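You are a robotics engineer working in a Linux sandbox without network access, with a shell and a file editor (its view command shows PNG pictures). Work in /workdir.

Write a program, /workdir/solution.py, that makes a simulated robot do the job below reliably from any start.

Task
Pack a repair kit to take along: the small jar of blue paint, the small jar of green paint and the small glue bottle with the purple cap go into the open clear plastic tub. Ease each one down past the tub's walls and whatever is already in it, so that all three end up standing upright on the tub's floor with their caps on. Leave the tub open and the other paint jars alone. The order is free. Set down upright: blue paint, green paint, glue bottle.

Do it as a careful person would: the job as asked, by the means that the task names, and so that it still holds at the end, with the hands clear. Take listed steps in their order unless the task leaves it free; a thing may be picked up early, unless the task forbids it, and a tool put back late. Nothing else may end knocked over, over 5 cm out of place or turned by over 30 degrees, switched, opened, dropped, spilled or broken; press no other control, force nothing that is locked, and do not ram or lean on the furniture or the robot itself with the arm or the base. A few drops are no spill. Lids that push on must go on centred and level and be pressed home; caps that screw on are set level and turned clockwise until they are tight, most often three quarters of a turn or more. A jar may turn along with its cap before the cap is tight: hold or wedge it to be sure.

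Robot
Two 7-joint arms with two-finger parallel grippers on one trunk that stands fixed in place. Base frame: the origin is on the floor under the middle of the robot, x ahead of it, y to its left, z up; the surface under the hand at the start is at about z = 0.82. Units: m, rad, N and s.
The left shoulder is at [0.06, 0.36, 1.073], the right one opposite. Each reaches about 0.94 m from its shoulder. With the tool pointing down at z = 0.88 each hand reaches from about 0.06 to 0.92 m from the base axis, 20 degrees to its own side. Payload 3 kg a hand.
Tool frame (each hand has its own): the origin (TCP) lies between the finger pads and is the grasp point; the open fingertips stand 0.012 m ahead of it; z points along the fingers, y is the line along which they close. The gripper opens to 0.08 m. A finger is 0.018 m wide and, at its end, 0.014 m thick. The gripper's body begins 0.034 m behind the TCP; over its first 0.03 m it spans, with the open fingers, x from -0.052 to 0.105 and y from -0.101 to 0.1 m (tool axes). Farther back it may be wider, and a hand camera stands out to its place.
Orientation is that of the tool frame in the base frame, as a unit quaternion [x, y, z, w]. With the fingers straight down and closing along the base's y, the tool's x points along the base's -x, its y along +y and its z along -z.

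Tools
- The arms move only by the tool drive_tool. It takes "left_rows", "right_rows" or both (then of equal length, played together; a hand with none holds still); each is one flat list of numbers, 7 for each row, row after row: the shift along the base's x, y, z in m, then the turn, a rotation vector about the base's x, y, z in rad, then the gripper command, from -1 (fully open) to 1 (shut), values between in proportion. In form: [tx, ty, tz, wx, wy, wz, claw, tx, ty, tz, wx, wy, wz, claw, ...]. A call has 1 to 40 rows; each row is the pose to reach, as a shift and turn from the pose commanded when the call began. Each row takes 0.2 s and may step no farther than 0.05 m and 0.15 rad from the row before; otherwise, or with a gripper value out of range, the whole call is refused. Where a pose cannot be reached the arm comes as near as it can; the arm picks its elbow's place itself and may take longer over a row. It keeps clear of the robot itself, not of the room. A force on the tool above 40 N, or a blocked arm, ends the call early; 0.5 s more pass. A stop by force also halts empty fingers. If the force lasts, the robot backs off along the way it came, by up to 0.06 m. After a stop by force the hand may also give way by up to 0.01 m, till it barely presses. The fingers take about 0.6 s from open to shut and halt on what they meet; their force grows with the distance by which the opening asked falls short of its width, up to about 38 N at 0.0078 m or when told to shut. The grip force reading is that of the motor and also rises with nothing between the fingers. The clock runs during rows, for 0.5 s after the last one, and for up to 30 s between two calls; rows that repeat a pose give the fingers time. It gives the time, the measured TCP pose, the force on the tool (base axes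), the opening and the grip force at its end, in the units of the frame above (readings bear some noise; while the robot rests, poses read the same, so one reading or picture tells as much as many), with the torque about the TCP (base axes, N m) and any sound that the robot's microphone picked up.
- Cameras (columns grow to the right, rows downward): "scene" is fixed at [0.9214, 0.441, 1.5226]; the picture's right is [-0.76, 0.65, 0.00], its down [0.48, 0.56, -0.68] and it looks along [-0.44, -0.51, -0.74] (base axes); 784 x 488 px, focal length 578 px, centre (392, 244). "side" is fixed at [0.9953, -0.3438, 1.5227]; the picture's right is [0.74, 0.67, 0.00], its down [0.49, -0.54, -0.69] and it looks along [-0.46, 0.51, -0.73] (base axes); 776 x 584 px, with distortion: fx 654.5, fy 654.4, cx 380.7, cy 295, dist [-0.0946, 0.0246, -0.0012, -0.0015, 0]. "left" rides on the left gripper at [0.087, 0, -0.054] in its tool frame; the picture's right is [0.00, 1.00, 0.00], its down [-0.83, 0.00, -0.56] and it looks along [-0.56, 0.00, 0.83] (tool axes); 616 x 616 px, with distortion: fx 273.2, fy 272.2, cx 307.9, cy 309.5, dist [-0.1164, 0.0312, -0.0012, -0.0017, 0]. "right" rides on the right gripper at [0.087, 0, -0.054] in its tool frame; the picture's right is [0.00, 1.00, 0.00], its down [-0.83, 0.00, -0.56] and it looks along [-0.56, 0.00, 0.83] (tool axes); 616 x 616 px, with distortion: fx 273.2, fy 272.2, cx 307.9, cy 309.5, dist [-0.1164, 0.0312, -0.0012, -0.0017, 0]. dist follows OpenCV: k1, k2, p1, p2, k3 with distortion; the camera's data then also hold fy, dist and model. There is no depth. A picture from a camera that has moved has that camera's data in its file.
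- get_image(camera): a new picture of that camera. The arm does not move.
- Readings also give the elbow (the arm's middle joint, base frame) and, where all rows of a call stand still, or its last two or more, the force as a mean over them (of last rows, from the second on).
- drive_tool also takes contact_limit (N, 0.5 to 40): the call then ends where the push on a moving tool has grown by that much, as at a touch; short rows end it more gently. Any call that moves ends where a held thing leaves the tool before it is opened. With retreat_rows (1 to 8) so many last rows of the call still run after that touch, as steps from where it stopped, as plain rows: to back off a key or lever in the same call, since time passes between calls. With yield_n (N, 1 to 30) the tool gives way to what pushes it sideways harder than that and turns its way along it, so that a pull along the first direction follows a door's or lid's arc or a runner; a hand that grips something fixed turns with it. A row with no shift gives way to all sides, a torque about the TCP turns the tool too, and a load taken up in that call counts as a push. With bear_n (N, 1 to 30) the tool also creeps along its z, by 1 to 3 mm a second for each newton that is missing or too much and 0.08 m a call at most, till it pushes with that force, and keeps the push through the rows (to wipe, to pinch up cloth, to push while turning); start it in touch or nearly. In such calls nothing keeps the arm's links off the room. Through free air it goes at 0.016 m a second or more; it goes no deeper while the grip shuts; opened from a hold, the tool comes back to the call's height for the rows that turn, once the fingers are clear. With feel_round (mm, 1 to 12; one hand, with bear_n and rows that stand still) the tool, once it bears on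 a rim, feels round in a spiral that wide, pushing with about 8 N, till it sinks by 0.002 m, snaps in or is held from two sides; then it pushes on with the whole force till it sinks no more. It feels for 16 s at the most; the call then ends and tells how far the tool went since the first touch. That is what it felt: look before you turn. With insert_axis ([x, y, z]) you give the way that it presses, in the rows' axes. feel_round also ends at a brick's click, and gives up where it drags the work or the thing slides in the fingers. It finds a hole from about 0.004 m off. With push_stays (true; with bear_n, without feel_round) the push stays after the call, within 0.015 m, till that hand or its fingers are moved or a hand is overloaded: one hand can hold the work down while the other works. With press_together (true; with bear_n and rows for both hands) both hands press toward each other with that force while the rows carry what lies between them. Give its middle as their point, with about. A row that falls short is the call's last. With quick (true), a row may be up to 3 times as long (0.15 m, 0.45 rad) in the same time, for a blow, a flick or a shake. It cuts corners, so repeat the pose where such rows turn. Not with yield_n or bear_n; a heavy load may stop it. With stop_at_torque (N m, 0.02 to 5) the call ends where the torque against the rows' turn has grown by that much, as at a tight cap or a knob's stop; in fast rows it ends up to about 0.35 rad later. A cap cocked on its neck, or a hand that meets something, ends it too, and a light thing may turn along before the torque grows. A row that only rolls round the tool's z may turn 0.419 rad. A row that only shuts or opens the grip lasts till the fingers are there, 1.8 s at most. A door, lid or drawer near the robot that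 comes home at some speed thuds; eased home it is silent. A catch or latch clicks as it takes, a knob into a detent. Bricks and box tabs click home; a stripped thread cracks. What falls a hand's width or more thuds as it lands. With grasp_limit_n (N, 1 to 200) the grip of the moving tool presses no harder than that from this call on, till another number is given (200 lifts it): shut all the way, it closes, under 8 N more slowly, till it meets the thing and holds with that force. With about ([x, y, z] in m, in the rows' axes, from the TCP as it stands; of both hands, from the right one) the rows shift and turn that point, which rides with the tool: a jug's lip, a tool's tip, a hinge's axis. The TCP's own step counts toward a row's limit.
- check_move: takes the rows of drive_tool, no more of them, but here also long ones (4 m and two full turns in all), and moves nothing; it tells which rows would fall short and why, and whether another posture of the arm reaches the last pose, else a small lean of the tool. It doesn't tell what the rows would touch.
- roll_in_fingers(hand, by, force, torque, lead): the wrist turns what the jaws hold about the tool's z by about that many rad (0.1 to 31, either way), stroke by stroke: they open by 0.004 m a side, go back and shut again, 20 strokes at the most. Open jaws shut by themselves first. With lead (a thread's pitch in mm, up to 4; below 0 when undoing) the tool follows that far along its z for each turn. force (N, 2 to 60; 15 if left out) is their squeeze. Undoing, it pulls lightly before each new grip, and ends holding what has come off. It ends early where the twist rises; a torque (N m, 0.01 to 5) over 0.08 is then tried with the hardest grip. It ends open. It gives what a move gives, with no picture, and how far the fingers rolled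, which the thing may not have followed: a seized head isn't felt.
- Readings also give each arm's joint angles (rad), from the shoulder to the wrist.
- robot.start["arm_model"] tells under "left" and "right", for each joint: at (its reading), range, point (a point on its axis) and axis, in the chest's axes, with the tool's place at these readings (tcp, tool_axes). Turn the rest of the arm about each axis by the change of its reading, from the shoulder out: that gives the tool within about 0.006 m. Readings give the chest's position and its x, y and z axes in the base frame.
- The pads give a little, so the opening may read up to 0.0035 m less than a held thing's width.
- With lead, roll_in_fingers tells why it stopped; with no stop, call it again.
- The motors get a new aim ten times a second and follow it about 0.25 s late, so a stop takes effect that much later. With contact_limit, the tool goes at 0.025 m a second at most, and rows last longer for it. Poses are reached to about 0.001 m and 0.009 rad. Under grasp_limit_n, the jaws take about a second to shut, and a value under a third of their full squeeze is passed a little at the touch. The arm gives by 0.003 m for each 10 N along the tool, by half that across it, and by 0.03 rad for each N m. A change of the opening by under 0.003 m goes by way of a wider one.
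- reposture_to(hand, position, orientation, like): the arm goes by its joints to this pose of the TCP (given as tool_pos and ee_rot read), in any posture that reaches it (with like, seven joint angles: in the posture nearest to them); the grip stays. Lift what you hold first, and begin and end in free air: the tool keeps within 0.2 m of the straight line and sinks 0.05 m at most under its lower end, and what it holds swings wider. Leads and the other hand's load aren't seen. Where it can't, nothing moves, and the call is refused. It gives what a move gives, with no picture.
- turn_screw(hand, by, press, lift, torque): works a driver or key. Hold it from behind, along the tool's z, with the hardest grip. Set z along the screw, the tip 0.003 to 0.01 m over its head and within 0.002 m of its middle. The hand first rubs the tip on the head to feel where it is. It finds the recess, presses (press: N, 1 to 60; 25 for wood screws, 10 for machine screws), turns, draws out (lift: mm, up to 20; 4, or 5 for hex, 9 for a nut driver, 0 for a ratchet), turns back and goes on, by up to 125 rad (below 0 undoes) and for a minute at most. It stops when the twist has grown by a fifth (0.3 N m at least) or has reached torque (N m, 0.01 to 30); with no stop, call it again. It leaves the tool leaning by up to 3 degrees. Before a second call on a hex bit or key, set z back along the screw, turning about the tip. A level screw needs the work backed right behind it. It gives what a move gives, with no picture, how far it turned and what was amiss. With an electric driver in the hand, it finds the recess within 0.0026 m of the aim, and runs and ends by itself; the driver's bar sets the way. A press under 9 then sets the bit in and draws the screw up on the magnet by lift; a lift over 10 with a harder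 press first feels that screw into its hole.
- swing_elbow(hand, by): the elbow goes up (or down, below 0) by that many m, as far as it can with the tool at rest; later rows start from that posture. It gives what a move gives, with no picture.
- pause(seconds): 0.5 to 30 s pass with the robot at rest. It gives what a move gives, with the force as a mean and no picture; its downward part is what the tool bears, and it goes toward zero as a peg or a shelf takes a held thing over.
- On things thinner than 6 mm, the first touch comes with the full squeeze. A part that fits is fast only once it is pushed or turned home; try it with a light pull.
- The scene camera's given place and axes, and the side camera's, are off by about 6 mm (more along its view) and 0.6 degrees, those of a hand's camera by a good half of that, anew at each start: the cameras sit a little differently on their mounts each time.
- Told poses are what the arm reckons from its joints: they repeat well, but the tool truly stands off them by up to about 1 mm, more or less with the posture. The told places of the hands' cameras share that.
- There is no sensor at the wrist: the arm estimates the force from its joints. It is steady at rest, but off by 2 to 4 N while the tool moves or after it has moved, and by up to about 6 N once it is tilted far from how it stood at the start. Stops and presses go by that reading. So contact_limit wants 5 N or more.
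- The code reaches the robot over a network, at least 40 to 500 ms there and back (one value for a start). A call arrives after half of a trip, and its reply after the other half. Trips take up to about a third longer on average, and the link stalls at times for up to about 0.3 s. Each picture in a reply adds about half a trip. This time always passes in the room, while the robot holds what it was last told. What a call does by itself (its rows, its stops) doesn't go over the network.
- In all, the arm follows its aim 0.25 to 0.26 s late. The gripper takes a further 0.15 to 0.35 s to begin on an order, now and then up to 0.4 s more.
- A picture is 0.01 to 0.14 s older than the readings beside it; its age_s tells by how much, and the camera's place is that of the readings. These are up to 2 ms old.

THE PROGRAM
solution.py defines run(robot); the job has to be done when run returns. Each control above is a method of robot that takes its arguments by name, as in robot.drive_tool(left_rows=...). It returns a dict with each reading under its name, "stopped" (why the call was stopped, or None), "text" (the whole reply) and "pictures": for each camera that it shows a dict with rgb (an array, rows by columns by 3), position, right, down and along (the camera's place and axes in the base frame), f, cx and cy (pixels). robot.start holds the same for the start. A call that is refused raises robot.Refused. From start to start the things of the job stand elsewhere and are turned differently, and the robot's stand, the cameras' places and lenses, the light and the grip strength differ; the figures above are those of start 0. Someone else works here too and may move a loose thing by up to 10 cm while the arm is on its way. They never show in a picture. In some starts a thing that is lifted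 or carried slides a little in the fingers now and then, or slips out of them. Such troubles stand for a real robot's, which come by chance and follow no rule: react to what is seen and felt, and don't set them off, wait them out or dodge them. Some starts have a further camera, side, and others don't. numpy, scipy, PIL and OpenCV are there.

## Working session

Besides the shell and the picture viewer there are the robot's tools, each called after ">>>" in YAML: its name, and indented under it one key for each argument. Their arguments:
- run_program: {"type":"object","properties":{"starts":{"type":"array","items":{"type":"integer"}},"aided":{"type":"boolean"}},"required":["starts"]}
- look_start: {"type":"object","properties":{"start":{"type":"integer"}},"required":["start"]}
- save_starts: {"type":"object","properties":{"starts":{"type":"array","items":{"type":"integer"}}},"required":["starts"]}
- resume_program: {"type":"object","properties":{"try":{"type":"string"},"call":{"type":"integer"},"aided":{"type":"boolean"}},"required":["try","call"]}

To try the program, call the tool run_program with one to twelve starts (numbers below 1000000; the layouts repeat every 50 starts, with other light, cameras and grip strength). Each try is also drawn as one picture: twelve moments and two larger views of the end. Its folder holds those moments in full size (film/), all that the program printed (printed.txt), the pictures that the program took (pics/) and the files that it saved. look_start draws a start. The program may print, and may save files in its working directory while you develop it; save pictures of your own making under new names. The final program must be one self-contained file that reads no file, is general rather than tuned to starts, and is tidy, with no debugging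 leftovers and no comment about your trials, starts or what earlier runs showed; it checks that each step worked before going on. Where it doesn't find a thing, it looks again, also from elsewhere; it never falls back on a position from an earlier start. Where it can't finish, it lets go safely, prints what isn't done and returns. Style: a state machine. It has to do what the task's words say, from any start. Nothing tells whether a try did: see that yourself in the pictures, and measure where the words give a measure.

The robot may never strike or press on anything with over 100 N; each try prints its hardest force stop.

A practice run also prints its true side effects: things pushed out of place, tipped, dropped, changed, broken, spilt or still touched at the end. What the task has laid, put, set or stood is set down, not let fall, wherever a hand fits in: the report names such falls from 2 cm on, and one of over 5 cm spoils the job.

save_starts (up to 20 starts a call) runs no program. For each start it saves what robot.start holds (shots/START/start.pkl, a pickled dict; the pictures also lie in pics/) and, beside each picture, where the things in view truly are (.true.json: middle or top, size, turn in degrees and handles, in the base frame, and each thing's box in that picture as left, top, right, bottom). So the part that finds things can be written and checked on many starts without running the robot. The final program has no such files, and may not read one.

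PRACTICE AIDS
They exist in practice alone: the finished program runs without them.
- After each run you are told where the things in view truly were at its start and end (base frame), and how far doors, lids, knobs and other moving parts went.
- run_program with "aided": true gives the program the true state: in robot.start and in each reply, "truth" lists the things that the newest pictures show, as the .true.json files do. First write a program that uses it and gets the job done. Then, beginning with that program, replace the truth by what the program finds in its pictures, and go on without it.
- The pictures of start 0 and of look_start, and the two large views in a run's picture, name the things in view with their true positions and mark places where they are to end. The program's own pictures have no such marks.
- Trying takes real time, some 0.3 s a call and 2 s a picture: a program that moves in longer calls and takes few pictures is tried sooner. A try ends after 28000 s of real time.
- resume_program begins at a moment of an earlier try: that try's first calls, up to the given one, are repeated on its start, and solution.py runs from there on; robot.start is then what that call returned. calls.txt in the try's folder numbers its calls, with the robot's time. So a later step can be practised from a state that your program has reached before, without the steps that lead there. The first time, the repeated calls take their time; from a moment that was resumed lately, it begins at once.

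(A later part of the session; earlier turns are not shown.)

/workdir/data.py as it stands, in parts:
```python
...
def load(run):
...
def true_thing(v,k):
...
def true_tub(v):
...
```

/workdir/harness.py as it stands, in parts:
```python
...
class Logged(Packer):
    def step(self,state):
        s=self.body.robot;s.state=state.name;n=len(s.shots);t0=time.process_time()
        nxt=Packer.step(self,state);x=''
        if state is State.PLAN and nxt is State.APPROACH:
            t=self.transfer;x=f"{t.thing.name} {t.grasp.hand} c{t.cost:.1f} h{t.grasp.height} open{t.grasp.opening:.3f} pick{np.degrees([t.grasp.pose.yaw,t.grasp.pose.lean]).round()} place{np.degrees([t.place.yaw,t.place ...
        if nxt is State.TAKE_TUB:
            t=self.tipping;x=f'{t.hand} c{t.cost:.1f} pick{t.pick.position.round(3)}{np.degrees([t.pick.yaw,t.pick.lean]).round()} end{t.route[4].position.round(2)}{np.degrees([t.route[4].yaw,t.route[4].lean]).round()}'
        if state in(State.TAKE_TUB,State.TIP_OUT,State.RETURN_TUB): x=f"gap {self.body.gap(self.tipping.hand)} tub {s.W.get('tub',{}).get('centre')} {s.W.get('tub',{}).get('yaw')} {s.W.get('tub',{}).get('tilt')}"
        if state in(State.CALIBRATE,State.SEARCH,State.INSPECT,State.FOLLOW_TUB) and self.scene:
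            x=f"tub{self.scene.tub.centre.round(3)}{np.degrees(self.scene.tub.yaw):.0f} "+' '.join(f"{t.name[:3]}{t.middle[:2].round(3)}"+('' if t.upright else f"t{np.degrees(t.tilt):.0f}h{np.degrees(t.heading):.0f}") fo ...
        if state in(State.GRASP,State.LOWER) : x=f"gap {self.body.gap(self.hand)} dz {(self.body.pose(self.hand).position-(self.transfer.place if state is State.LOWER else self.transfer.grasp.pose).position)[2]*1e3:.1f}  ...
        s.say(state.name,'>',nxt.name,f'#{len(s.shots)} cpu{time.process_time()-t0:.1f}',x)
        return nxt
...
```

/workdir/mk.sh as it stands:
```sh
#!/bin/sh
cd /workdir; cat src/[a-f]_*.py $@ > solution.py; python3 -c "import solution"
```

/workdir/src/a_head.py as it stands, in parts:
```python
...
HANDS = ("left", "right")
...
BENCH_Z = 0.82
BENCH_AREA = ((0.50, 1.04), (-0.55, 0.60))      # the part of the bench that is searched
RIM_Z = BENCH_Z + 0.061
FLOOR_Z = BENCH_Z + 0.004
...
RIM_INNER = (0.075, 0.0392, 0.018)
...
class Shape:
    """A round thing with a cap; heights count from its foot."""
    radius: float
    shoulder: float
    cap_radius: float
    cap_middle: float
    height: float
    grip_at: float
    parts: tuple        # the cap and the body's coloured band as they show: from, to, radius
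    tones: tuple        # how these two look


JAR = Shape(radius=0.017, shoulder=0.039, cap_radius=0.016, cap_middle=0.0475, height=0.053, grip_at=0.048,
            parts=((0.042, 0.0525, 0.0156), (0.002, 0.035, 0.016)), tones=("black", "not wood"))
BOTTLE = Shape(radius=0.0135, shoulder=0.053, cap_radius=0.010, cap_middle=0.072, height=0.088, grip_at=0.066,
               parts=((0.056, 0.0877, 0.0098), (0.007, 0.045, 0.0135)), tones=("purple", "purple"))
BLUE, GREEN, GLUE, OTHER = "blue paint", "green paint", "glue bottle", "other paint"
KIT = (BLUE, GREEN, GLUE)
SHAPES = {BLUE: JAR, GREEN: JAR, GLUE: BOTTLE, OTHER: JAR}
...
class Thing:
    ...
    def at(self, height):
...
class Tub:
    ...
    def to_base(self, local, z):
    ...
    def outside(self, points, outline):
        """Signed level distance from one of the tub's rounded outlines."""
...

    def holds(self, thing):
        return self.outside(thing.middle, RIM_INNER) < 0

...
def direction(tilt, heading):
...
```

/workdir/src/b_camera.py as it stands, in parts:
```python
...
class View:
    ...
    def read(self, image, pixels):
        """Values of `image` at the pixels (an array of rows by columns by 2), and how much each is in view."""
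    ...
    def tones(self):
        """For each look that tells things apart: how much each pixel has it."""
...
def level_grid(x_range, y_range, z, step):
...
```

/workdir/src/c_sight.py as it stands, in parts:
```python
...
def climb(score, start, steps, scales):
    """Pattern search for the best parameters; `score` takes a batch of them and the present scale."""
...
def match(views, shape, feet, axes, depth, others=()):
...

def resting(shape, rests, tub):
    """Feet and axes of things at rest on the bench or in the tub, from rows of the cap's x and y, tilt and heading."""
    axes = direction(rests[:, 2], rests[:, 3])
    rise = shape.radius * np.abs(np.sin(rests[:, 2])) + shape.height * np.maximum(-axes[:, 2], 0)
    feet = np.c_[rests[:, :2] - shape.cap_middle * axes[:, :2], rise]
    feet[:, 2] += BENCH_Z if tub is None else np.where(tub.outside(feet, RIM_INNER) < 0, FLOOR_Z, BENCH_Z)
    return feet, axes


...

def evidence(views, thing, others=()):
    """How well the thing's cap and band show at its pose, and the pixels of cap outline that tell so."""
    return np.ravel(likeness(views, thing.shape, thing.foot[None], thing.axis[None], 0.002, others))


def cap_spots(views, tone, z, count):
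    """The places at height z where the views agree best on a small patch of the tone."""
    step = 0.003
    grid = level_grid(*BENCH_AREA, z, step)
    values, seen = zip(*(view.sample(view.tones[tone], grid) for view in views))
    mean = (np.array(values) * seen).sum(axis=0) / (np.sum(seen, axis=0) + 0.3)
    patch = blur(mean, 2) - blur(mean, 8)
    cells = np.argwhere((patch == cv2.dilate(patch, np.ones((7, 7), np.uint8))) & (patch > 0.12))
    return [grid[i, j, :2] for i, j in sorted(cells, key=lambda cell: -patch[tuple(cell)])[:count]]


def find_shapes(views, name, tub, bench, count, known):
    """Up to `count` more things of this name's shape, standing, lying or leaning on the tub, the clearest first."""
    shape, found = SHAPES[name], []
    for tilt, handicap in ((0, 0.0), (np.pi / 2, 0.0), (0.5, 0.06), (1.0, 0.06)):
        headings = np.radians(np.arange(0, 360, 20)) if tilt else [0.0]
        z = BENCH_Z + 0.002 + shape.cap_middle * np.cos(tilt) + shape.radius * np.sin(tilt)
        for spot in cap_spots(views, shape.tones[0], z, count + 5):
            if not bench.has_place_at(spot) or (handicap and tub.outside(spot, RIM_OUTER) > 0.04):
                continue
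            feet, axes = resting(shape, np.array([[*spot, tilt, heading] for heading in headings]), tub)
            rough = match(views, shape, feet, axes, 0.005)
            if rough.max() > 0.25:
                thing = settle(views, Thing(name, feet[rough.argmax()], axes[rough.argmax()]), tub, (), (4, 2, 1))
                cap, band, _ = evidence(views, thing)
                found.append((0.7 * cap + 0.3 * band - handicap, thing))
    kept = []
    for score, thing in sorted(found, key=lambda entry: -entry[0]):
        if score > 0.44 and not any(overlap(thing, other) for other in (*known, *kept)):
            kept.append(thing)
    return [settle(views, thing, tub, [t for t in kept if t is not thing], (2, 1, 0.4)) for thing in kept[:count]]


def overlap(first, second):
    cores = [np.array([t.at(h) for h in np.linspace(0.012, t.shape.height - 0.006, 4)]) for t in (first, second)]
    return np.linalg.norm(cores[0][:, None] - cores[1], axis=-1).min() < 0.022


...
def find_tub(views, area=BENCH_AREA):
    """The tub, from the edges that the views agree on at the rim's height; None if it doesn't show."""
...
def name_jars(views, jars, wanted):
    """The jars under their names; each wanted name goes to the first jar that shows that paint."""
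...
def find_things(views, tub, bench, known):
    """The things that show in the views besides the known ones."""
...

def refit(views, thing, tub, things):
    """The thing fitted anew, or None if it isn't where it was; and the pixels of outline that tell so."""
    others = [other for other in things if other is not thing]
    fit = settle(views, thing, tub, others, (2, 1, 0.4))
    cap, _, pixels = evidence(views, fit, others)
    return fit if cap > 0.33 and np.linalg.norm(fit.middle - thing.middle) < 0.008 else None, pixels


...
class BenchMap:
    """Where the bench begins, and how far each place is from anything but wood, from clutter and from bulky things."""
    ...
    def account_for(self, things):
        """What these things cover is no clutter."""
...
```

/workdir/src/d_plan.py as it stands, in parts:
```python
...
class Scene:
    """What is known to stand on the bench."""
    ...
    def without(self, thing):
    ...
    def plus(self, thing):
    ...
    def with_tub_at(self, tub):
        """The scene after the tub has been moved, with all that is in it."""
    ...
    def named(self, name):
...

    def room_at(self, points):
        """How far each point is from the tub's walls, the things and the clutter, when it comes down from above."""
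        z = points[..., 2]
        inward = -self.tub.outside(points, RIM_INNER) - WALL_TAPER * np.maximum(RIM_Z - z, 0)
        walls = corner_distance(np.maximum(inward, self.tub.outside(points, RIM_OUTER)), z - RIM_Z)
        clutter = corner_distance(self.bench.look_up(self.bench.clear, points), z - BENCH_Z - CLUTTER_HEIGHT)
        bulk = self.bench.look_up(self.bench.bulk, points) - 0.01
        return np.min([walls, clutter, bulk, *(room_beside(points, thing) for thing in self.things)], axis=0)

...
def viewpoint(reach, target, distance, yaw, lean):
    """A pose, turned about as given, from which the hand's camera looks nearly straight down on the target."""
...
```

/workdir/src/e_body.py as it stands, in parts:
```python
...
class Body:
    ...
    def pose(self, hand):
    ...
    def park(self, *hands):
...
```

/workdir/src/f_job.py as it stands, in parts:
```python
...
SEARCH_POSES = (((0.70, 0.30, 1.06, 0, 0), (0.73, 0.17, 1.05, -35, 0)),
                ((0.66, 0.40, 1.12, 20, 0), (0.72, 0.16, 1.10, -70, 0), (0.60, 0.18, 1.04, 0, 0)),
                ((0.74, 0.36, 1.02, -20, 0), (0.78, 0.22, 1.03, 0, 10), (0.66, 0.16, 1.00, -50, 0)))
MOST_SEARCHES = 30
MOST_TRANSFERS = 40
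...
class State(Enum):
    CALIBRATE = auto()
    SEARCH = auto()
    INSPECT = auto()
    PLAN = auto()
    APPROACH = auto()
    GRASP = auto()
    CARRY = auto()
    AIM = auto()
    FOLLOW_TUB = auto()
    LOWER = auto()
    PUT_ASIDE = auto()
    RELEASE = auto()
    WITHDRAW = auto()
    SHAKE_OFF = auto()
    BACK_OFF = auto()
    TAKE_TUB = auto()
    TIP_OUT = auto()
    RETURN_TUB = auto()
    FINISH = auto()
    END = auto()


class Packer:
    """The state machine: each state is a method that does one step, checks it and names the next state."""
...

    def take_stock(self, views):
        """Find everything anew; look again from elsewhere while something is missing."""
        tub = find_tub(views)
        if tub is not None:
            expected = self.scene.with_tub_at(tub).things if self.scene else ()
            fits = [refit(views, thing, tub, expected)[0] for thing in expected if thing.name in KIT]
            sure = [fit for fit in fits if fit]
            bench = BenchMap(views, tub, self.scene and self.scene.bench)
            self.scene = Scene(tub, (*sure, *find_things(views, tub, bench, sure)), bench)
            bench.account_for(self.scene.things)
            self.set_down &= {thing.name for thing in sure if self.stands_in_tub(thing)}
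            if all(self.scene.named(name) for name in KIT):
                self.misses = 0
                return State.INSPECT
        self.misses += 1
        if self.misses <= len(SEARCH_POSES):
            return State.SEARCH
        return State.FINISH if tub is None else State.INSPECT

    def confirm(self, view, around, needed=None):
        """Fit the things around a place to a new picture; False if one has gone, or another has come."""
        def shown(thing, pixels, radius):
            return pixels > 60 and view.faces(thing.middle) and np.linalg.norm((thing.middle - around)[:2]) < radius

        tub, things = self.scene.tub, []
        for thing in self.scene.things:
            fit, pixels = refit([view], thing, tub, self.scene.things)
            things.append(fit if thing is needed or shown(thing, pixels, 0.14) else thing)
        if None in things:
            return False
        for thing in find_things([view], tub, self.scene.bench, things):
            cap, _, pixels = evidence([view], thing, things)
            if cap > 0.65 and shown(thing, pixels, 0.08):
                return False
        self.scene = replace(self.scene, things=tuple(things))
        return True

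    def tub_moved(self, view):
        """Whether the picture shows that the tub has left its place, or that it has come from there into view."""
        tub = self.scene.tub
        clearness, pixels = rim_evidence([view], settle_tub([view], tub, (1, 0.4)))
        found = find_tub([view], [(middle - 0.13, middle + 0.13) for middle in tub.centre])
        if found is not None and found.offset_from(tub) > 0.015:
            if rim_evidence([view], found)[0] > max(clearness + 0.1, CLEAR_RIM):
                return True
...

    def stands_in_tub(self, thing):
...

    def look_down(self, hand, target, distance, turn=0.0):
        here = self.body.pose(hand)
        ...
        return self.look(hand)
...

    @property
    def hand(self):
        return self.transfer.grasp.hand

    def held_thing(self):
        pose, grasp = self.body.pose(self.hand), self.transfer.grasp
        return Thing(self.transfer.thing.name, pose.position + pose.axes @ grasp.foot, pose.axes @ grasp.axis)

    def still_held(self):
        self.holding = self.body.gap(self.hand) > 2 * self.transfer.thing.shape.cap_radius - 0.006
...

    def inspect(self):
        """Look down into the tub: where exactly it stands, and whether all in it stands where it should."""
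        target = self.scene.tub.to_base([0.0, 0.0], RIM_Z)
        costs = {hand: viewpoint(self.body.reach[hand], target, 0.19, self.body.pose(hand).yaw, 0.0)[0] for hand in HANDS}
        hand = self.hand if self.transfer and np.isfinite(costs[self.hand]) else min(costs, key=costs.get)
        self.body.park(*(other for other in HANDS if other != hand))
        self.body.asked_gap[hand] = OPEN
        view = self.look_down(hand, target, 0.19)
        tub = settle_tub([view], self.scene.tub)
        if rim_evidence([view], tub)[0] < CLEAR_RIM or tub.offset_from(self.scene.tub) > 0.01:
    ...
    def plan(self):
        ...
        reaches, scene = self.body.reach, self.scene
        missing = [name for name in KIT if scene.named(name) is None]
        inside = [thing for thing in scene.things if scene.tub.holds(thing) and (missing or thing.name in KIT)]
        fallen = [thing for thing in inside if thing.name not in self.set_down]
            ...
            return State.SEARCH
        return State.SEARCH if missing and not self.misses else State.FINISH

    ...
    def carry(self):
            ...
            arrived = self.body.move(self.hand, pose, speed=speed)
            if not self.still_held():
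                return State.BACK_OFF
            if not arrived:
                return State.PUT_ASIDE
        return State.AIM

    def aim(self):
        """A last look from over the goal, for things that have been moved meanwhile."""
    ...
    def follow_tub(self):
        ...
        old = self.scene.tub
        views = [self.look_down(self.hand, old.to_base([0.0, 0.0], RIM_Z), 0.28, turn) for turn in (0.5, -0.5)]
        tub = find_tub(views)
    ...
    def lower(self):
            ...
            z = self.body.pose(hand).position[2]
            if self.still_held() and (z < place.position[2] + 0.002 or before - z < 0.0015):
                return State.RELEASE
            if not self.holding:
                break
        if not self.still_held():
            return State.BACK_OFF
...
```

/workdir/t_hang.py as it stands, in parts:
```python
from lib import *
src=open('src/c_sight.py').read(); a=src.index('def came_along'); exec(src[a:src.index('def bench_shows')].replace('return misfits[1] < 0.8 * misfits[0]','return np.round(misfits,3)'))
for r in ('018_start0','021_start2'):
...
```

View /tmp/a.png

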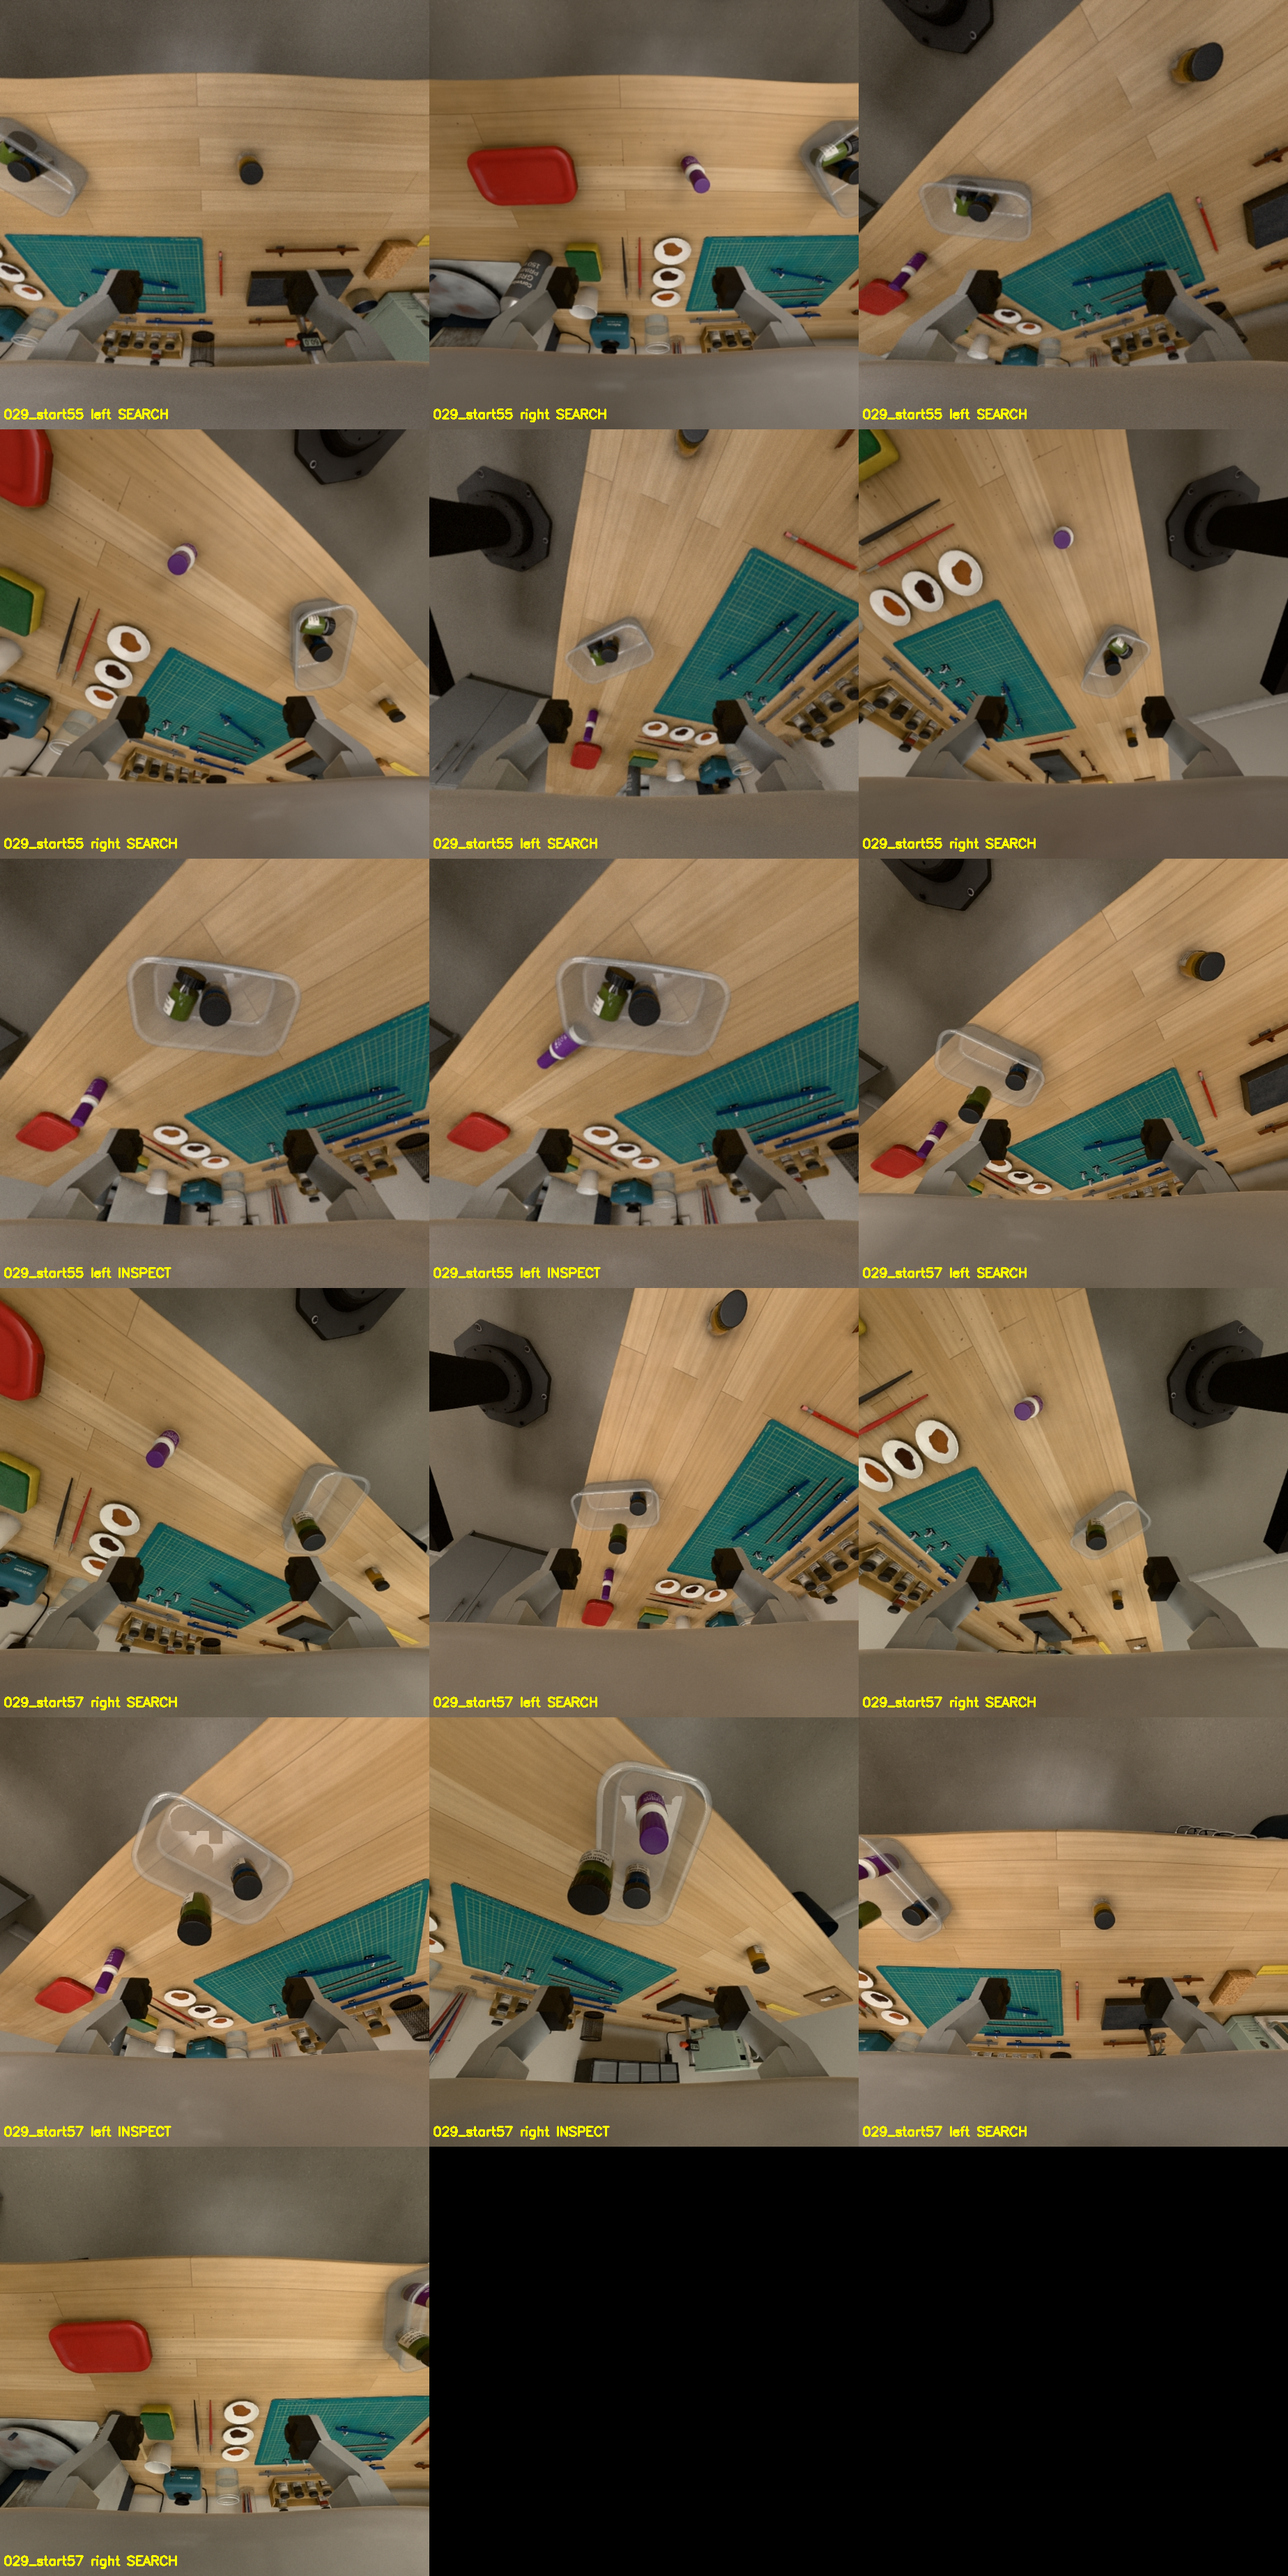

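```bash
cd /workdir
python3 - <<'E'
import re
s=open('src/a_head.py').read()
s=s.replace('''    @property
    def middle(self):
        return self.at(self.shape.height / 2)
''','''    @property
    def middle(self):
        return self.at(self.shape.height / 2)

    @property
    def level(self):
        """The height of its lowest point."""
        return self.foot[2] - self.shape.depth(self.tilt)
''')
s=s.replace('''    tones: tuple        # how these two look
''','''    tones: tuple        # how these two look

    def depth(self, tilt):
        """How far its lowest point lies under the middle of its foot."""
        return self.radius * np.abs(np.sin(tilt)) + self.height * np.maximum(-np.cos(tilt), 0)
''')
s=s.replace('''    def holds(self, thing):''','''    @property
    def surroundings(self):
        return [(middle - 0.13, middle + 0.13) for middle in self.centre]

    def ground(self, points):
        """The height of the tub's floor or of the bench, whichever is under each point."""
        return np.where(self.outside(points, RIM_INNER) < 0, FLOOR_Z, BENCH_Z)

    def holds(self, thing):''')
open('src/a_head.py','w').write(s)

s=open('src/c_sight.py').read()
a=s.index("def resting(shape"); b=s.index("def evidence(")
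s=s[:a]+'''def resting(shape, rests):
    """Feet and axes of things, from rows of the cap's x and y, the height of their lowest point, tilt and heading."""
    axes = direction(rests[:, 3], rests[:, 4])
    return np.c_[rests[:, :2] - shape.cap_middle * axes[:, :2], rests[:, 2] + shape.depth(rests[:, 3])], axes


def thing_at(name, rest):
    feet, axes = resting(SHAPES[name], np.array([rest]))
    return Thing(name, feet[0], axes[0])


def settle(views, thing, others=(), scales=(4, 2, 1, 0.4), free=False):
    """The thing's pose fitted to the views; unless it is free, it keeps its level, and stands or lies as it did."""
    shape = thing.shape
    leaning = not thing.upright and abs(thing.tilt - np.pi / 2) > 0.01
    steps = (0.001, 0.001, 0.001 * free, 0.04 * (free or leaning), 0.04 * (free or not thing.upright))
    rest = climb(lambda rests, scale: match(views, shape, *resting(shape, rests), 0.001 * max(scale, 0.8), others),
                 [*thing.at(shape.cap_middle)[:2], thing.level, thing.tilt, thing.heading], steps, scales)
    return thing_at(thing.name, rest)


'''+s[b:]
s=s.replace("def cap_spots(views, tone, z, count):","def cap_spots(views, tone, area, z, count):").replace("    grid = level_grid(*BENCH_AREA, z, step)\n","    grid = level_grid(*area, z, step)\n")
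s=s.replace("cap_spots(views, shape.tones[0], z, count + 5)","cap_spots(views, shape.tones[0], BENCH_AREA, z, count + 5)")
s=s.replace('''            feet, axes = resting(shape, np.array([[*spot, tilt, heading] for heading in headings]), tub)
            rough = match(views, shape, feet, axes, 0.005)
            if rough.max() > 0.25:
                thing = settle(views, Thing(name, feet[rough.argmax()], axes[rough.argmax()]), tub, (), (4, 2, 1))
''','''            rests = np.array([[*spot, BENCH_Z, tilt, heading] for heading in headings])
            rests[:, 2] = tub.ground(resting(shape, rests)[0])
            rough = match(views, shape, *resting(shape, rests), 0.005)
            if rough.max() > 0.25:
                thing = settle(views, thing_at(name, rests[rough.argmax()]), (), (4, 2, 1))
''')
s=s.replace("settle(views, thing, tub, [t for t in kept","settle(views, thing, [t for t in kept")
s=s.replace("def refit(views, thing, tub, things):","def refit(views, thing, things):").replace("fit = settle(views, thing, tub, others, (2, 1, 0.4))","fit = settle(views, thing, others, (2, 1, 0.4))")
s=s.replace('''def overlap(first, second):''','''def find_fallen(views, name, tub, known):
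    """A thing of this name's shape in any pose in, on or beside the tub, from close views; None if none shows."""
    shape, views = SHAPES[name], [view.without(known) for view in views]
    rests = np.array([[*spot, z - shape.cap_middle * np.cos(tilt) - shape.depth(tilt), tilt, heading]
                      for z in np.arange(FLOOR_Z + 0.01, RIM_Z + shape.height, 0.01)
                      for spot in cap_spots(views, shape.tones[0], tub.surroundings, z, 3)
                      for tilt in np.radians(np.arange(0, 181, 30))
                      for heading in np.radians(np.arange(0, 360, 30))]).reshape(-1, 5)
    rests = rests[rests[:, 2] > BENCH_Z - 0.01]
    if not len(rests):
        return None
    rough = match(views, shape, *resting(shape, rests), 0.005)
    fits = [settle(views, thing_at(name, rest), (), (5, 2.5, 1), free=True) for rest in rests[np.argsort(-rough)[:8]]]
    best = max(fits, key=lambda fit: match(views, shape, fit.foot[None], fit.axis[None], 0.002)[0])
    best = settle(views, seated(best, tub), (), (1, 0.4))
    return best if evidence(views, best)[0] > 0.5 and not any(overlap(best, other) for other in known) else None


def seated(thing, tub):
    """The thing standing or lying exactly, and exactly on the ground or the rim, where it nearly does."""
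    tilt = next((exact for exact in (0.0, np.pi / 2) if abs(thing.tilt - exact) < 0.2), thing.tilt)
    level = next((z for z in (tub.ground(thing.foot), RIM_Z) if abs(thing.level - z) < 0.008), thing.level)
    return thing_at(thing.name, [*thing.at(thing.shape.cap_middle)[:2], level, tilt, thing.heading])


def overlap(first, second):''')
open('src/c_sight.py','w').write(s)

s=open('src/f_job.py').read()
s=s.replace("refit(views, thing, tub, expected)","refit(views, thing, expected)").replace("refit([view], thing, tub, self.scene.things)","refit([view], thing, self.scene.things)")
s=s.replace("find_tub([view], [(middle - 0.13, middle + 0.13) for middle in tub.centre])","find_tub([view], tub.surroundings)")
s=s.replace("    SEARCH = auto()\n","    SEARCH = auto()\n    LOOK_ROUND = auto()\n")
a=s.index("    def take_stock(self"); b=s.index("    def confirm(self")
s=s[:a]+'''    def take_stock(self, views):
        """Find the tub and the things anew."""
        tub = find_tub(views)
        if tub is None:
            self.misses += 1
            return State.SEARCH if self.misses <= len(SEARCH_POSES) else State.FINISH
        expected = self.scene.with_tub_at(tub).things if self.scene else ()
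        fits = [refit(views, thing, expected)[0] for thing in expected if thing.name in KIT]
        sure = [fit for fit in fits if fit]
        bench = BenchMap(views, tub, self.scene and self.scene.bench)
        self.scene = Scene(tub, (*sure, *find_things(views, tub, bench, sure)), bench)
        bench.account_for(self.scene.things)
        self.set_down &= {thing.name for thing in sure if self.stands_in_tub(thing)}
        return State.LOOK_ROUND if self.scene.missing else State.INSPECT

'''+s[b:]
s=s.replace('''    def inspect(self):
        """Look down into the tub: where exactly it stands, and whether all in it stands where it should."""
        target = self.scene.tub.to_base([0.0, 0.0], RIM_Z)
        costs = {hand: viewpoint(self.body.reach[hand], target, 0.19, self.body.pose(hand).yaw, 0.0)[0] for hand in HANDS}
        hand = self.hand if self.transfer and np.isfinite(costs[self.hand]) else min(costs, key=costs.get)
        self.body.park(*(other for other in HANDS if other != hand))
        self.body.asked_gap[hand] = OPEN
        view = self.look_down(hand, target, 0.19)
''','''    def look_round(self):
        """Look closely into and round the tub for what is missing; search on from elsewhere if it isn't there."""
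        tub = self.scene.tub
        hand = self.free_eye(tub.middle)
        views = [self.look_down(hand, tub.to_base(corner, RIM_Z), 0.19) for corner in LOOK_ROUND_SPOTS]
        for name in self.scene.missing:
            thing = find_fallen(views, name, tub, self.scene.things)
            if thing is not None:
                self.scene = self.scene.plus(thing if name == GLUE else name_jars(views, [thing], self.scene.missing)[0])
        self.scene.bench.account_for(self.scene.things)
        self.misses += bool(self.scene.missing)
        return State.SEARCH if self.scene.missing and self.misses <= len(SEARCH_POSES) else State.INSPECT

    def inspect(self):
        """Look down into the tub: where exactly it stands, and whether all in it stands where it should."""
        target = self.scene.tub.middle
        view = self.look_down(self.free_eye(target), target, 0.19)
''')
s=s.replace('''    def look_down(self, hand''','''    def free_eye(self, target):
        """The hand that is to look down on the target, with its fingers opening and the other hand out of the way."""
        costs = {hand: viewpoint(self.body.reach[hand], target, 0.19, self.body.pose(hand).yaw, 0.0)[0] for hand in HANDS}
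        hand = self.hand if self.transfer and np.isfinite(costs[self.hand]) else min(costs, key=costs.get)
        self.body.park(*(other for other in HANDS if other != hand))
        self.body.asked_gap[hand] = OPEN
        return hand

    def look_down(self, hand''')
s=s.replace("old.to_base([0.0, 0.0], RIM_Z)","old.middle").replace("tub.to_base([0.0, 0.0], RIM_Z)","tub.middle")
s=s.replace("        missing = [name for name in KIT if scene.named(name) is None]\n","").replace("and (missing or thing.name in KIT)]","and (scene.missing or thing.name in KIT)]").replace("if missing and not self.misses","if scene.missing and not self.misses")
s=s.replace("MOST_SEARCHES =","LOOK_ROUND_SPOTS = ((-0.05, -0.03), (-0.05, 0.03), (0.05, 0.03), (0.05, -0.03))\nMOST_SEARCHES =")
s=s.replace('''            if self.still_held() and (z < place.position[2] + 0.002 or before - z < 0.0015):
                return State.RELEASE
            if not self.holding:
                break
''','''            if not self.still_held():
                break
            if z < place.position[2] + 0.002 or before - z < 0.0015:
                if z < place.position[2] + self.transfer.slack:
                    return State.RELEASE
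                break
''')
open('src/f_job.py','w').write(s)
s=open('src/a_head.py').read()
s=s.replace('''    @property
    def surroundings(self):''','''    @property
    def middle(self):
        return np.r_[self.centre, RIM_Z]

    @property
    def surroundings(self):''')
open('src/a_head.py','w').write(s)
s=open('src/d_plan.py').read()
s=s.replace('''    def room_at(self, points):''','''    @property
    def missing(self):
        return [name for name in KIT if self.named(name) is None]

    def room_at(self, points):''')
open('src/d_plan.py','w').write(s)

s=open('harness.py').read()
s=s.replace("if state in(State.CALIBRATE,State.SEARCH,","if state in(State.CALIBRATE,State.LOOK_ROUND,State.SEARCH,").replace("""h{np.degrees(t.heading):.0f}") for t""","""h{np.degrees(t.heading):.0f}")+(f'z{t.level:.3f}' if t.level>.826 else '') for t""")
open('harness.py','w').write(s)
E
grep -n "misses" src/f_job.py
cat > dropdata.py <<'E'

# ======== practice-only: close views after each deliberate drop
DROPS=5;DROP_FROM=.4;DROP_P=.65
_ts=Packer.take_stock
def _ts2(self,views):
    r=_ts(self,views);s=self.body.robot
    if r is State.INSPECT and s.__dict__.get('nd',0)>s.__dict__.get('seen_nd',0): r=State.LOOK_ROUND
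    s.seen_nd=s.__dict__.get('nd',0)
    return r
Packer.take_stock=_ts2
E
./mk.sh harness.py drop.py dropdata.py
```

```text
56:        self.searches = self.misses = self.transfers = self.setbacks = self.unpackings = self.tippings = 0
91:            self.misses += 1
92:            return State.SEARCH if self.misses <= len(SEARCH_POSES) else State.FINISH
221:        views = self.survey(SEARCH_POSES[self.misses % len(SEARCH_POSES)])
235:        self.misses += bool(self.scene.missing)
236:        return State.SEARCH if self.scene.missing and self.misses <= len(SEARCH_POSES) else State.INSPECT
273:        return State.SEARCH if scene.missing and not self.misses else State.FINISH
298:        self.holding, self.misses = True, 0
```

```bash
cd /workdir && python3 - <<'E'
s=open('src/f_job.py').read()
s=s.replace('''        self.searches = self.misses = self.transfers''','''        self.surveys = 0            # since a thing was last picked up
        self.searches = self.transfers''')
s=s.replace('''        tub = find_tub(views)
        if tub is None:
            self.misses += 1
            return State.SEARCH if self.misses <= len(SEARCH_POSES) else State.FINISH
''','''        self.surveys += 1
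        tub = find_tub(views)
        if tub is None:
            return State.SEARCH if self.surveys < MOST_SURVEYS else State.FINISH
''')
s=s.replace("SEARCH_POSES[self.misses % len","SEARCH_POSES[self.surveys % len")
s=s.replace("        self.misses += bool(self.scene.missing)\n","").replace("self.misses <= len(SEARCH_POSES) else State.INSPECT","self.surveys < MOST_SURVEYS else State.INSPECT")
s=s.replace("and not self.misses else","and self.surveys < MOST_SURVEYS else").replace("self.holding, self.misses = True, 0","self.holding, self.surveys = True, 0").replace("MOST_SEARCHES =","MOST_SURVEYS = 4\nMOST_SEARCHES =")
open('src/f_job.py','w').write(s)
E
grep -c misses src/f_job.py; ./mk.sh harness.py drop.py dropdata.py; cat > summ.sh <<'E'
#!/bin/sh
# one block per start: outcome, landings, odd states
for d in runs/$1_start*; do echo "== $d $(wc -l < $d/log.txt) $(cat $d/printed.txt)"; grep -E "landed|TUB|TIP|SHAKE|ASIDE|LOOK_ROUND > S|Trace|Error" $d/log.txt | cut -c1-${2:-100}; done
E
chmod +x summ.sh; python3 - <<'E'
from data import *
import time
V,M=load('runs/029_start55'); tub=true_tub(V[37]); t=time.time()
known=[true_thing(V[37],BLUE)]
f=find_fallen([V[37],V[20],V[24]],GREEN,tub,known); print(f and (f.middle,f.tilt,f.heading,f.level),time.time()-t)
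V,M=load('runs/029_start57'); tub=true_tub(V[37]); t=time.time()
known=[true_thing(V[37],BLUE)]
f=find_fallen([V[37],V[42]],GREEN,tub,known); print(f and (f.middle,f.tilt,f.heading,f.level),time.time()-t)
E
```

```text
0
(array([ 0.6783, -0.0087,  0.8471]), 1.822395102393195, 1.9903951023931954, np.float64(0.824)) 2.285771608352661
(array([ 0.7311, -0.01  ,  0.9075]), 0.0, 3.141592653589793, np.float64(0.881)) 1.665766716003418
```

>>> run_program:
  starts: [60,61,62,63,64,65,66,67]
  aided: true

```text
start 60: the program ran to its end; ended at 175 s after 97 calls; force stops 0; side effects: none; picture: runs/030_start60/film.png
truly, at the start (base frame, m): slate blue paint pot middle [0.75, 0.25, 0.845], turned -90.0 degrees; carry box top [0.78, 0.104, 0.824], turned 180.0 degrees; moss green paint pot middle [0.75, -0.13, 0.845], turned -90.0 degrees; super glue bottle middle [0.71, -0.23, 0.862], turned -90.0 degrees; super glue cap middle [0.71, -0.23, 0.892], turned -90.0 degrees; yellow ochre pot lid middle [0.71, 0.35, 0.868], turned -90.0 degrees; slate blue pot lid middle [0.75, 0.25, 0.868], turned -90.0 degrees; yellow ochre paint pot middle [0.71, 0.35, 0.845], turned -90.0 degrees; moss green pot lid middle [0.75, -0.13, 0.868], turned -90.0 degrees; storage tub middle [0.78, 0.104, 0.85], turned 180.0 degrees; lid middle [0.73, -0.5, 0.833], turned -90.0 degrees
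truly, at the end (base frame, m): slate blue paint pot middle [0.778, 0.105, 0.849], turned -120.0 degrees; carry box top [0.78, 0.104, 0.824], turned 180.0 degrees; moss green paint pot middle [0.82, 0.104, 0.849], turned -10.0 degrees; super glue bottle middle [0.739, 0.103, 0.866], turned -70.0 degrees; yellow ochre pot lid middle [0.71, 0.35, 0.868], turned -90.0 degrees; lid middle [0.73, -0.5, 0.833], turned -90.0 degrees; yellow ochre paint pot middle [0.71, 0.35, 0.845], turned -90.0 degrees
truly, parts that move: primer spray button slides from 0 (shut) to 3 (open) mm: -0 at the start, -0 to -0 on the way, -0 at the end
All three stand in the tub.

start 61: the program ran to its end; ended at 198 s after 125 calls; force stops 0; side effects: none; picture: runs/030_start61/film.png
truly, at the start (base frame, m): slate blue paint pot middle [0.8, 0.25, 0.845], turned -90.0 degrees; carry box top [0.766, 0.127, 0.824], turned -168.0 degrees; moss green paint pot middle [0.8, -0.13, 0.845], turned -90.0 degrees; super glue bottle middle [0.76, -0.23, 0.862], turned -90.0 degrees; super glue cap middle [0.76, -0.23, 0.892], turned -90.0 degrees; yellow ochre pot lid middle [0.76, 0.35, 0.868], turned -90.0 degrees; slate blue pot lid middle [0.8, 0.25, 0.868], turned -90.0 degrees; storage tub middle [0.766, 0.127, 0.85], turned -168.0 degrees; yellow ochre paint pot middle [0.76, 0.35, 0.845], turned -90.0 degrees; moss green pot lid middle [0.8, -0.13, 0.868], turned -90.0 degrees
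truly, at the end (base frame, m): slate blue paint pot middle [0.806, 0.136, 0.849], turned -30.0 degrees; carry box top [0.766, 0.127, 0.824], turned -168.0 degrees; moss green paint pot middle [0.765, 0.127, 0.849], turned -90.0 degrees; super glue bottle middle [0.726, 0.119, 0.866], turned -70.0 degrees; yellow ochre pot lid middle [0.76, 0.35, 0.868], turned -90.0 degrees; lid middle [0.78, -0.5, 0.833], turned -90.0 degrees; yellow ochre paint pot middle [0.76, 0.35, 0.845], turned -90.0 degrees
truly, parts that move: primer spray button slides from 0 (shut) to 3 (open) mm: -0 at the start, -0 to -0 on the way, -0 at the end
All three stand in the tub.

start 62: the program ran to its end; ended at 274 s after 170 calls; force stops 0; side effects: none; picture: runs/030_start62/film.png
truly, at the start (base frame, m): slate blue paint pot middle [0.7, 0.2, 0.845], turned -90.0 degrees; carry box top [0.733, 0.072, 0.824], turned -95.0 degrees; moss green paint pot middle [0.7, -0.18, 0.845], turned -90.0 degrees; super glue bottle middle [0.66, -0.28, 0.862], turned -90.0 degrees; super glue cap middle [0.66, -0.28, 0.892], turned -90.0 degrees; slate blue pot lid middle [0.7, 0.2, 0.868], turned -90.0 degrees; yellow ochre pot lid middle [0.66, 0.3, 0.868], turned -90.0 degrees; moss green pot lid middle [0.7, -0.18, 0.868], turned -90.0 degrees; yellow ochre paint pot middle [0.66, 0.3, 0.845], turned -90.0 degrees; storage tub middle [0.733, 0.072, 0.85], turned -95.0 degrees; pigment dish middle [0.85, -0.29, 0.826], turned -90.0 degrees; lid middle [0.68, -0.55, 0.833], turned -90.0 degrees
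truly, at the end (base frame, m): slate blue paint pot middle [0.736, 0.113, 0.849], turned -120.0 degrees; carry box top [0.733, 0.072, 0.824], turned -95.0 degrees; moss green paint pot middle [0.732, 0.072, 0.849], turned -100.0 degrees; super glue bottle middle [0.729, 0.03, 0.866], turned 42.0 degrees; lid middle [0.68, -0.55, 0.833], turned -90.0 degrees; yellow ochre pot lid middle [0.66, 0.3, 0.868], turned -90.0 degrees; yellow ochre paint pot middle [0.66, 0.3, 0.845], turned -90.0 degrees
truly, parts that move: primer spray button slides from 0 (shut) to 3 (open) mm: -0 at the start, -0 to -0 on the way, -0 at the end
All three stand in the tub.

start 63: the program ran to its end; ended at 460 s after 276 calls; force stops 0; side effects: none; picture: runs/030_start63/film.png
truly, at the start (base frame, m): slate blue paint pot middle [0.75, 0.25, 0.845], turned -90.0 degrees; carry box top [0.769, 0.095, 0.824], turned -88.0 degrees; moss green paint pot middle [0.75, -0.13, 0.845], turned -90.0 degrees; super glue bottle middle [0.71, -0.23, 0.862], turned -90.0 degrees; super glue cap middle [0.71, -0.23, 0.892], turned -90.0 degrees; yellow ochre pot lid middle [0.71, 0.35, 0.868], turned -90.0 degrees; slate blue pot lid middle [0.75, 0.25, 0.868], turned -90.0 degrees; yellow ochre paint pot middle [0.71, 0.35, 0.845], turned -90.0 degrees; moss green pot lid middle [0.75, -0.13, 0.868], turned -90.0 degrees; storage tub middle [0.769, 0.095, 0.85], turned -88.0 degrees
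truly, at the end (base frame, m): slate blue paint pot middle [0.77, 0.093, 0.849], turned -15.0 degrees; carry box top [0.769, 0.095, 0.824], turned -88.0 degrees; moss green paint pot middle [0.767, 0.137, 0.849], turned -140.0 degrees; super glue bottle middle [0.77, 0.052, 0.866], turned -151.0 degrees; yellow ochre pot lid middle [0.71, 0.35, 0.868], turned -90.0 degrees; lid middle [0.73, -0.5, 0.833], turned -90.0 degrees; yellow ochre paint pot middle [0.71, 0.35, 0.845], turned -90.0 degrees
truly, parts that move: primer spray button slides from 0 (shut) to 3 (open) mm: -0 at the start, -0 to -0 on the way, -0 at the end
All three stand in the tub.

start 64: the program ran to its end; ended at 1191 s after 745 calls; force stops 0; side effects: pot moss green tipped; pot moss green was dropped, not set down; picture: runs/030_start64/film.png
truly, at the start (base frame, m): slate blue paint pot middle [0.8, 0.25, 0.845], turned -90.0 degrees; carry box top [0.706, 0.0, 0.824], turned 129.0 degrees; moss green paint pot middle [0.8, -0.13, 0.845], turned -90.0 degrees; super glue bottle middle [0.76, -0.23, 0.862], turned -90.0 degrees; slate blue pot lid middle [0.8, 0.25, 0.868], turned -90.0 degrees; super glue cap middle [0.76, -0.23, 0.892], turned -90.0 degrees; yellow ochre pot lid middle [0.76, 0.35, 0.868], turned -90.0 degrees; storage tub middle [0.706, 0.0, 0.85], turned 129.0 degrees; yellow ochre paint pot middle [0.76, 0.35, 0.845], turned -90.0 degrees; moss green pot lid middle [0.8, -0.13, 0.868], turned -90.0 degrees; lid middle [0.78, -0.5, 0.833], turned -90.0 degrees
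truly, at the end (base frame, m): slate blue paint pot middle [0.67, 0.038, 0.849], turned -148.0 degrees; carry box top [0.706, 0.0, 0.824], turned 129.0 degrees; moss green paint pot middle [0.714, 0.011, 0.841], turned -152.0 degrees; super glue bottle middle [0.72, -0.271, 0.862], turned -94.0 degrees; super glue cap middle [0.72, -0.271, 0.892], turned -94.0 degrees; yellow ochre pot lid middle [0.76, 0.35, 0.868], turned -90.0 degrees; lid middle [0.78, -0.5, 0.833], turned -90.0 degrees; yellow ochre paint pot middle [0.76, 0.35, 0.845], turned -90.0 degrees
truly, parts that move: height gauge head slides from 0 (shut) to 95 (open) mm: 60 at the start, 60 to 60 on the way, 60 at the end
Not set down upright in the tub: blue paint, green paint, glue bottle

start 65: the program ran to its end; ended at 825 s after 457 calls; force stops 0; side effects: none; picture: runs/030_start65/film.png
truly, at the start (base frame, m): slate blue paint pot middle [0.8, 0.3, 0.845], turned -90.0 degrees; carry box top [0.715, 0.195, 0.824], turned -178.0 degrees; moss green paint pot middle [0.8, -0.08, 0.845], turned -90.0 degrees; super glue bottle middle [0.76, -0.18, 0.862], turned -90.0 degrees; super glue cap middle [0.76, -0.18, 0.892], turned -90.0 degrees; moss green pot lid middle [0.8, -0.08, 0.868], turned -90.0 degrees; lid middle [0.78, -0.45, 0.833], turned -90.0 degrees
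truly, at the end (base frame, m): slate blue paint pot middle [0.715, 0.199, 0.849], turned -20.0 degrees; carry box top [0.716, 0.198, 0.824], turned -176.0 degrees; moss green paint pot middle [0.757, 0.2, 0.849], turned -153.0 degrees; super glue bottle middle [0.674, 0.195, 0.866], turned -61.0 degrees; yellow ochre pot lid middle [0.76, 0.4, 0.868], turned -90.0 degrees; yellow ochre paint pot middle [0.76, 0.4, 0.845], turned -90.0 degrees; super glue cap middle [0.674, 0.195, 0.896], turned -61.0 degrees; lid middle [0.78, -0.45, 0.833], turned -90.0 degrees; slate blue pot lid middle [0.715, 0.199, 0.872], turned -20.0 degrees
truly, parts that move: primer spray button slides from 0 (shut) to 3 (open) mm: -0 at the start, -0 to -0 on the way, -0 at the end
All three stand in the tub.

start 66: the program ran to its end; ended at 785 s after 451 calls; force stops 0; side effects: none; picture: runs/030_start66/film.png
truly, at the start (base frame, m): slate blue paint pot middle [0.7, 0.3, 0.845], turned -90.0 degrees; carry box top [0.729, 0.075, 0.824], turned -177.0 degrees; moss green paint pot middle [0.7, -0.08, 0.845], turned -90.0 degrees; super glue bottle middle [0.66, -0.18, 0.862], turned -90.0 degrees; super glue cap middle [0.66, -0.18, 0.892], turned -90.0 degrees; yellow ochre pot lid middle [0.66, 0.4, 0.868], turned -90.0 degrees; slate blue pot lid middle [0.7, 0.3, 0.868], turned -90.0 degrees; yellow ochre paint pot middle [0.66, 0.4, 0.845], turned -90.0 degrees; moss green pot lid middle [0.7, -0.08, 0.868], turned -90.0 degrees; storage tub middle [0.729, 0.075, 0.85], turned -177.0 degrees; pigment dish middle [0.85, -0.19, 0.826], turned -90.0 degrees; lid middle [0.68, -0.45, 0.833], turned -90.0 degrees; rusty model barrier middle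 [0.85, 0.56, 0.829], turned -90.0 degrees; pencil middle [0.94, 0.365, 0.824], turned 2.0 degrees
truly, at the end (base frame, m): slate blue paint pot middle [0.73, 0.078, 0.849], turned -155.0 degrees; carry box top [0.729, 0.078, 0.824], turned -176.0 degrees; moss green paint pot middle [0.77, 0.081, 0.849], turned -91.0 degrees; super glue bottle middle [0.687, 0.075, 0.866], turned -60.0 degrees; yellow ochre pot lid middle [0.66, 0.4, 0.868], turned -90.0 degrees; yellow ochre paint pot middle [0.66, 0.4, 0.845], turned -90.0 degrees; lid middle [0.68, -0.45, 0.833], turned -90.0 degrees; primer spray button middle [0.88, -0.485, 0.972], slid to -0.0 (shut 0.0, open 0.003)
truly, parts that move: primer spray button slides from 0 (shut) to 3 (open) mm: -0 at the start, -0 to -0 on the way, -0 at the end
All three stand in the tub.

start 67: the program ran to its end; ended at 1351 s after 806 calls; force stops 0; side effects: none; picture: runs/030_start67/film.png
truly, at the start (base frame, m): slate blue paint pot middle [0.75, 0.3, 0.845], turned -90.0 degrees; carry box top [0.745, 0.008, 0.824], turned 8.0 degrees; moss green paint pot middle [0.75, -0.08, 0.845], turned -90.0 degrees; super glue bottle middle [0.71, -0.18, 0.862], turned -90.0 degrees; super glue cap middle [0.71, -0.18, 0.892], turned -90.0 degrees; moss green pot lid middle [0.75, -0.08, 0.868], turned -90.0 degrees; slate blue pot lid middle [0.75, 0.3, 0.868], turned -90.0 degrees; storage tub middle [0.745, 0.008, 0.85], turned 8.0 degrees; lid middle [0.73, -0.45, 0.833], turned -90.0 degrees; yellow ochre pot lid middle [0.71, 0.4, 0.868], turned -90.0 degrees; yellow ochre paint pot middle [0.71, 0.4, 0.845], turned -90.0 degrees; pigment dish middle [0.9, -0.19, 0.826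], turned -90.0 degrees; scouring sponge middle [0.93, -0.38, 0.836]; primer spray button middle [0.93, -0.485, 0.972], slid to -0.0 (shut 0.0, open 0.003)
truly, at the end (base frame, m): slate blue paint pot middle [0.7, 0.15, 0.845], turned -154.0 degrees; carry box top [0.747, -0.002, 0.824], turned 12.0 degrees; moss green paint pot middle [0.746, 0.0, 0.849], turned 177.0 degrees; super glue bottle middle [0.71, -0.18, 0.862], turned -90.0 degrees; yellow ochre pot lid middle [0.71, 0.4, 0.868], turned -90.0 degrees; yellow ochre paint pot middle [0.71, 0.4, 0.845], turned -90.0 degrees; lid middle [0.73, -0.45, 0.833], turned -90.0 degrees; super glue cap middle [0.71, -0.18, 0.892], turned -90.0 degrees
truly, parts that move: primer spray button slides from 0 (shut) to 3 (open) mm: -0 at the start, -0 to -0 on the way, -0 at the end
Not set down upright in the tub: blue paint, glue bottle
```

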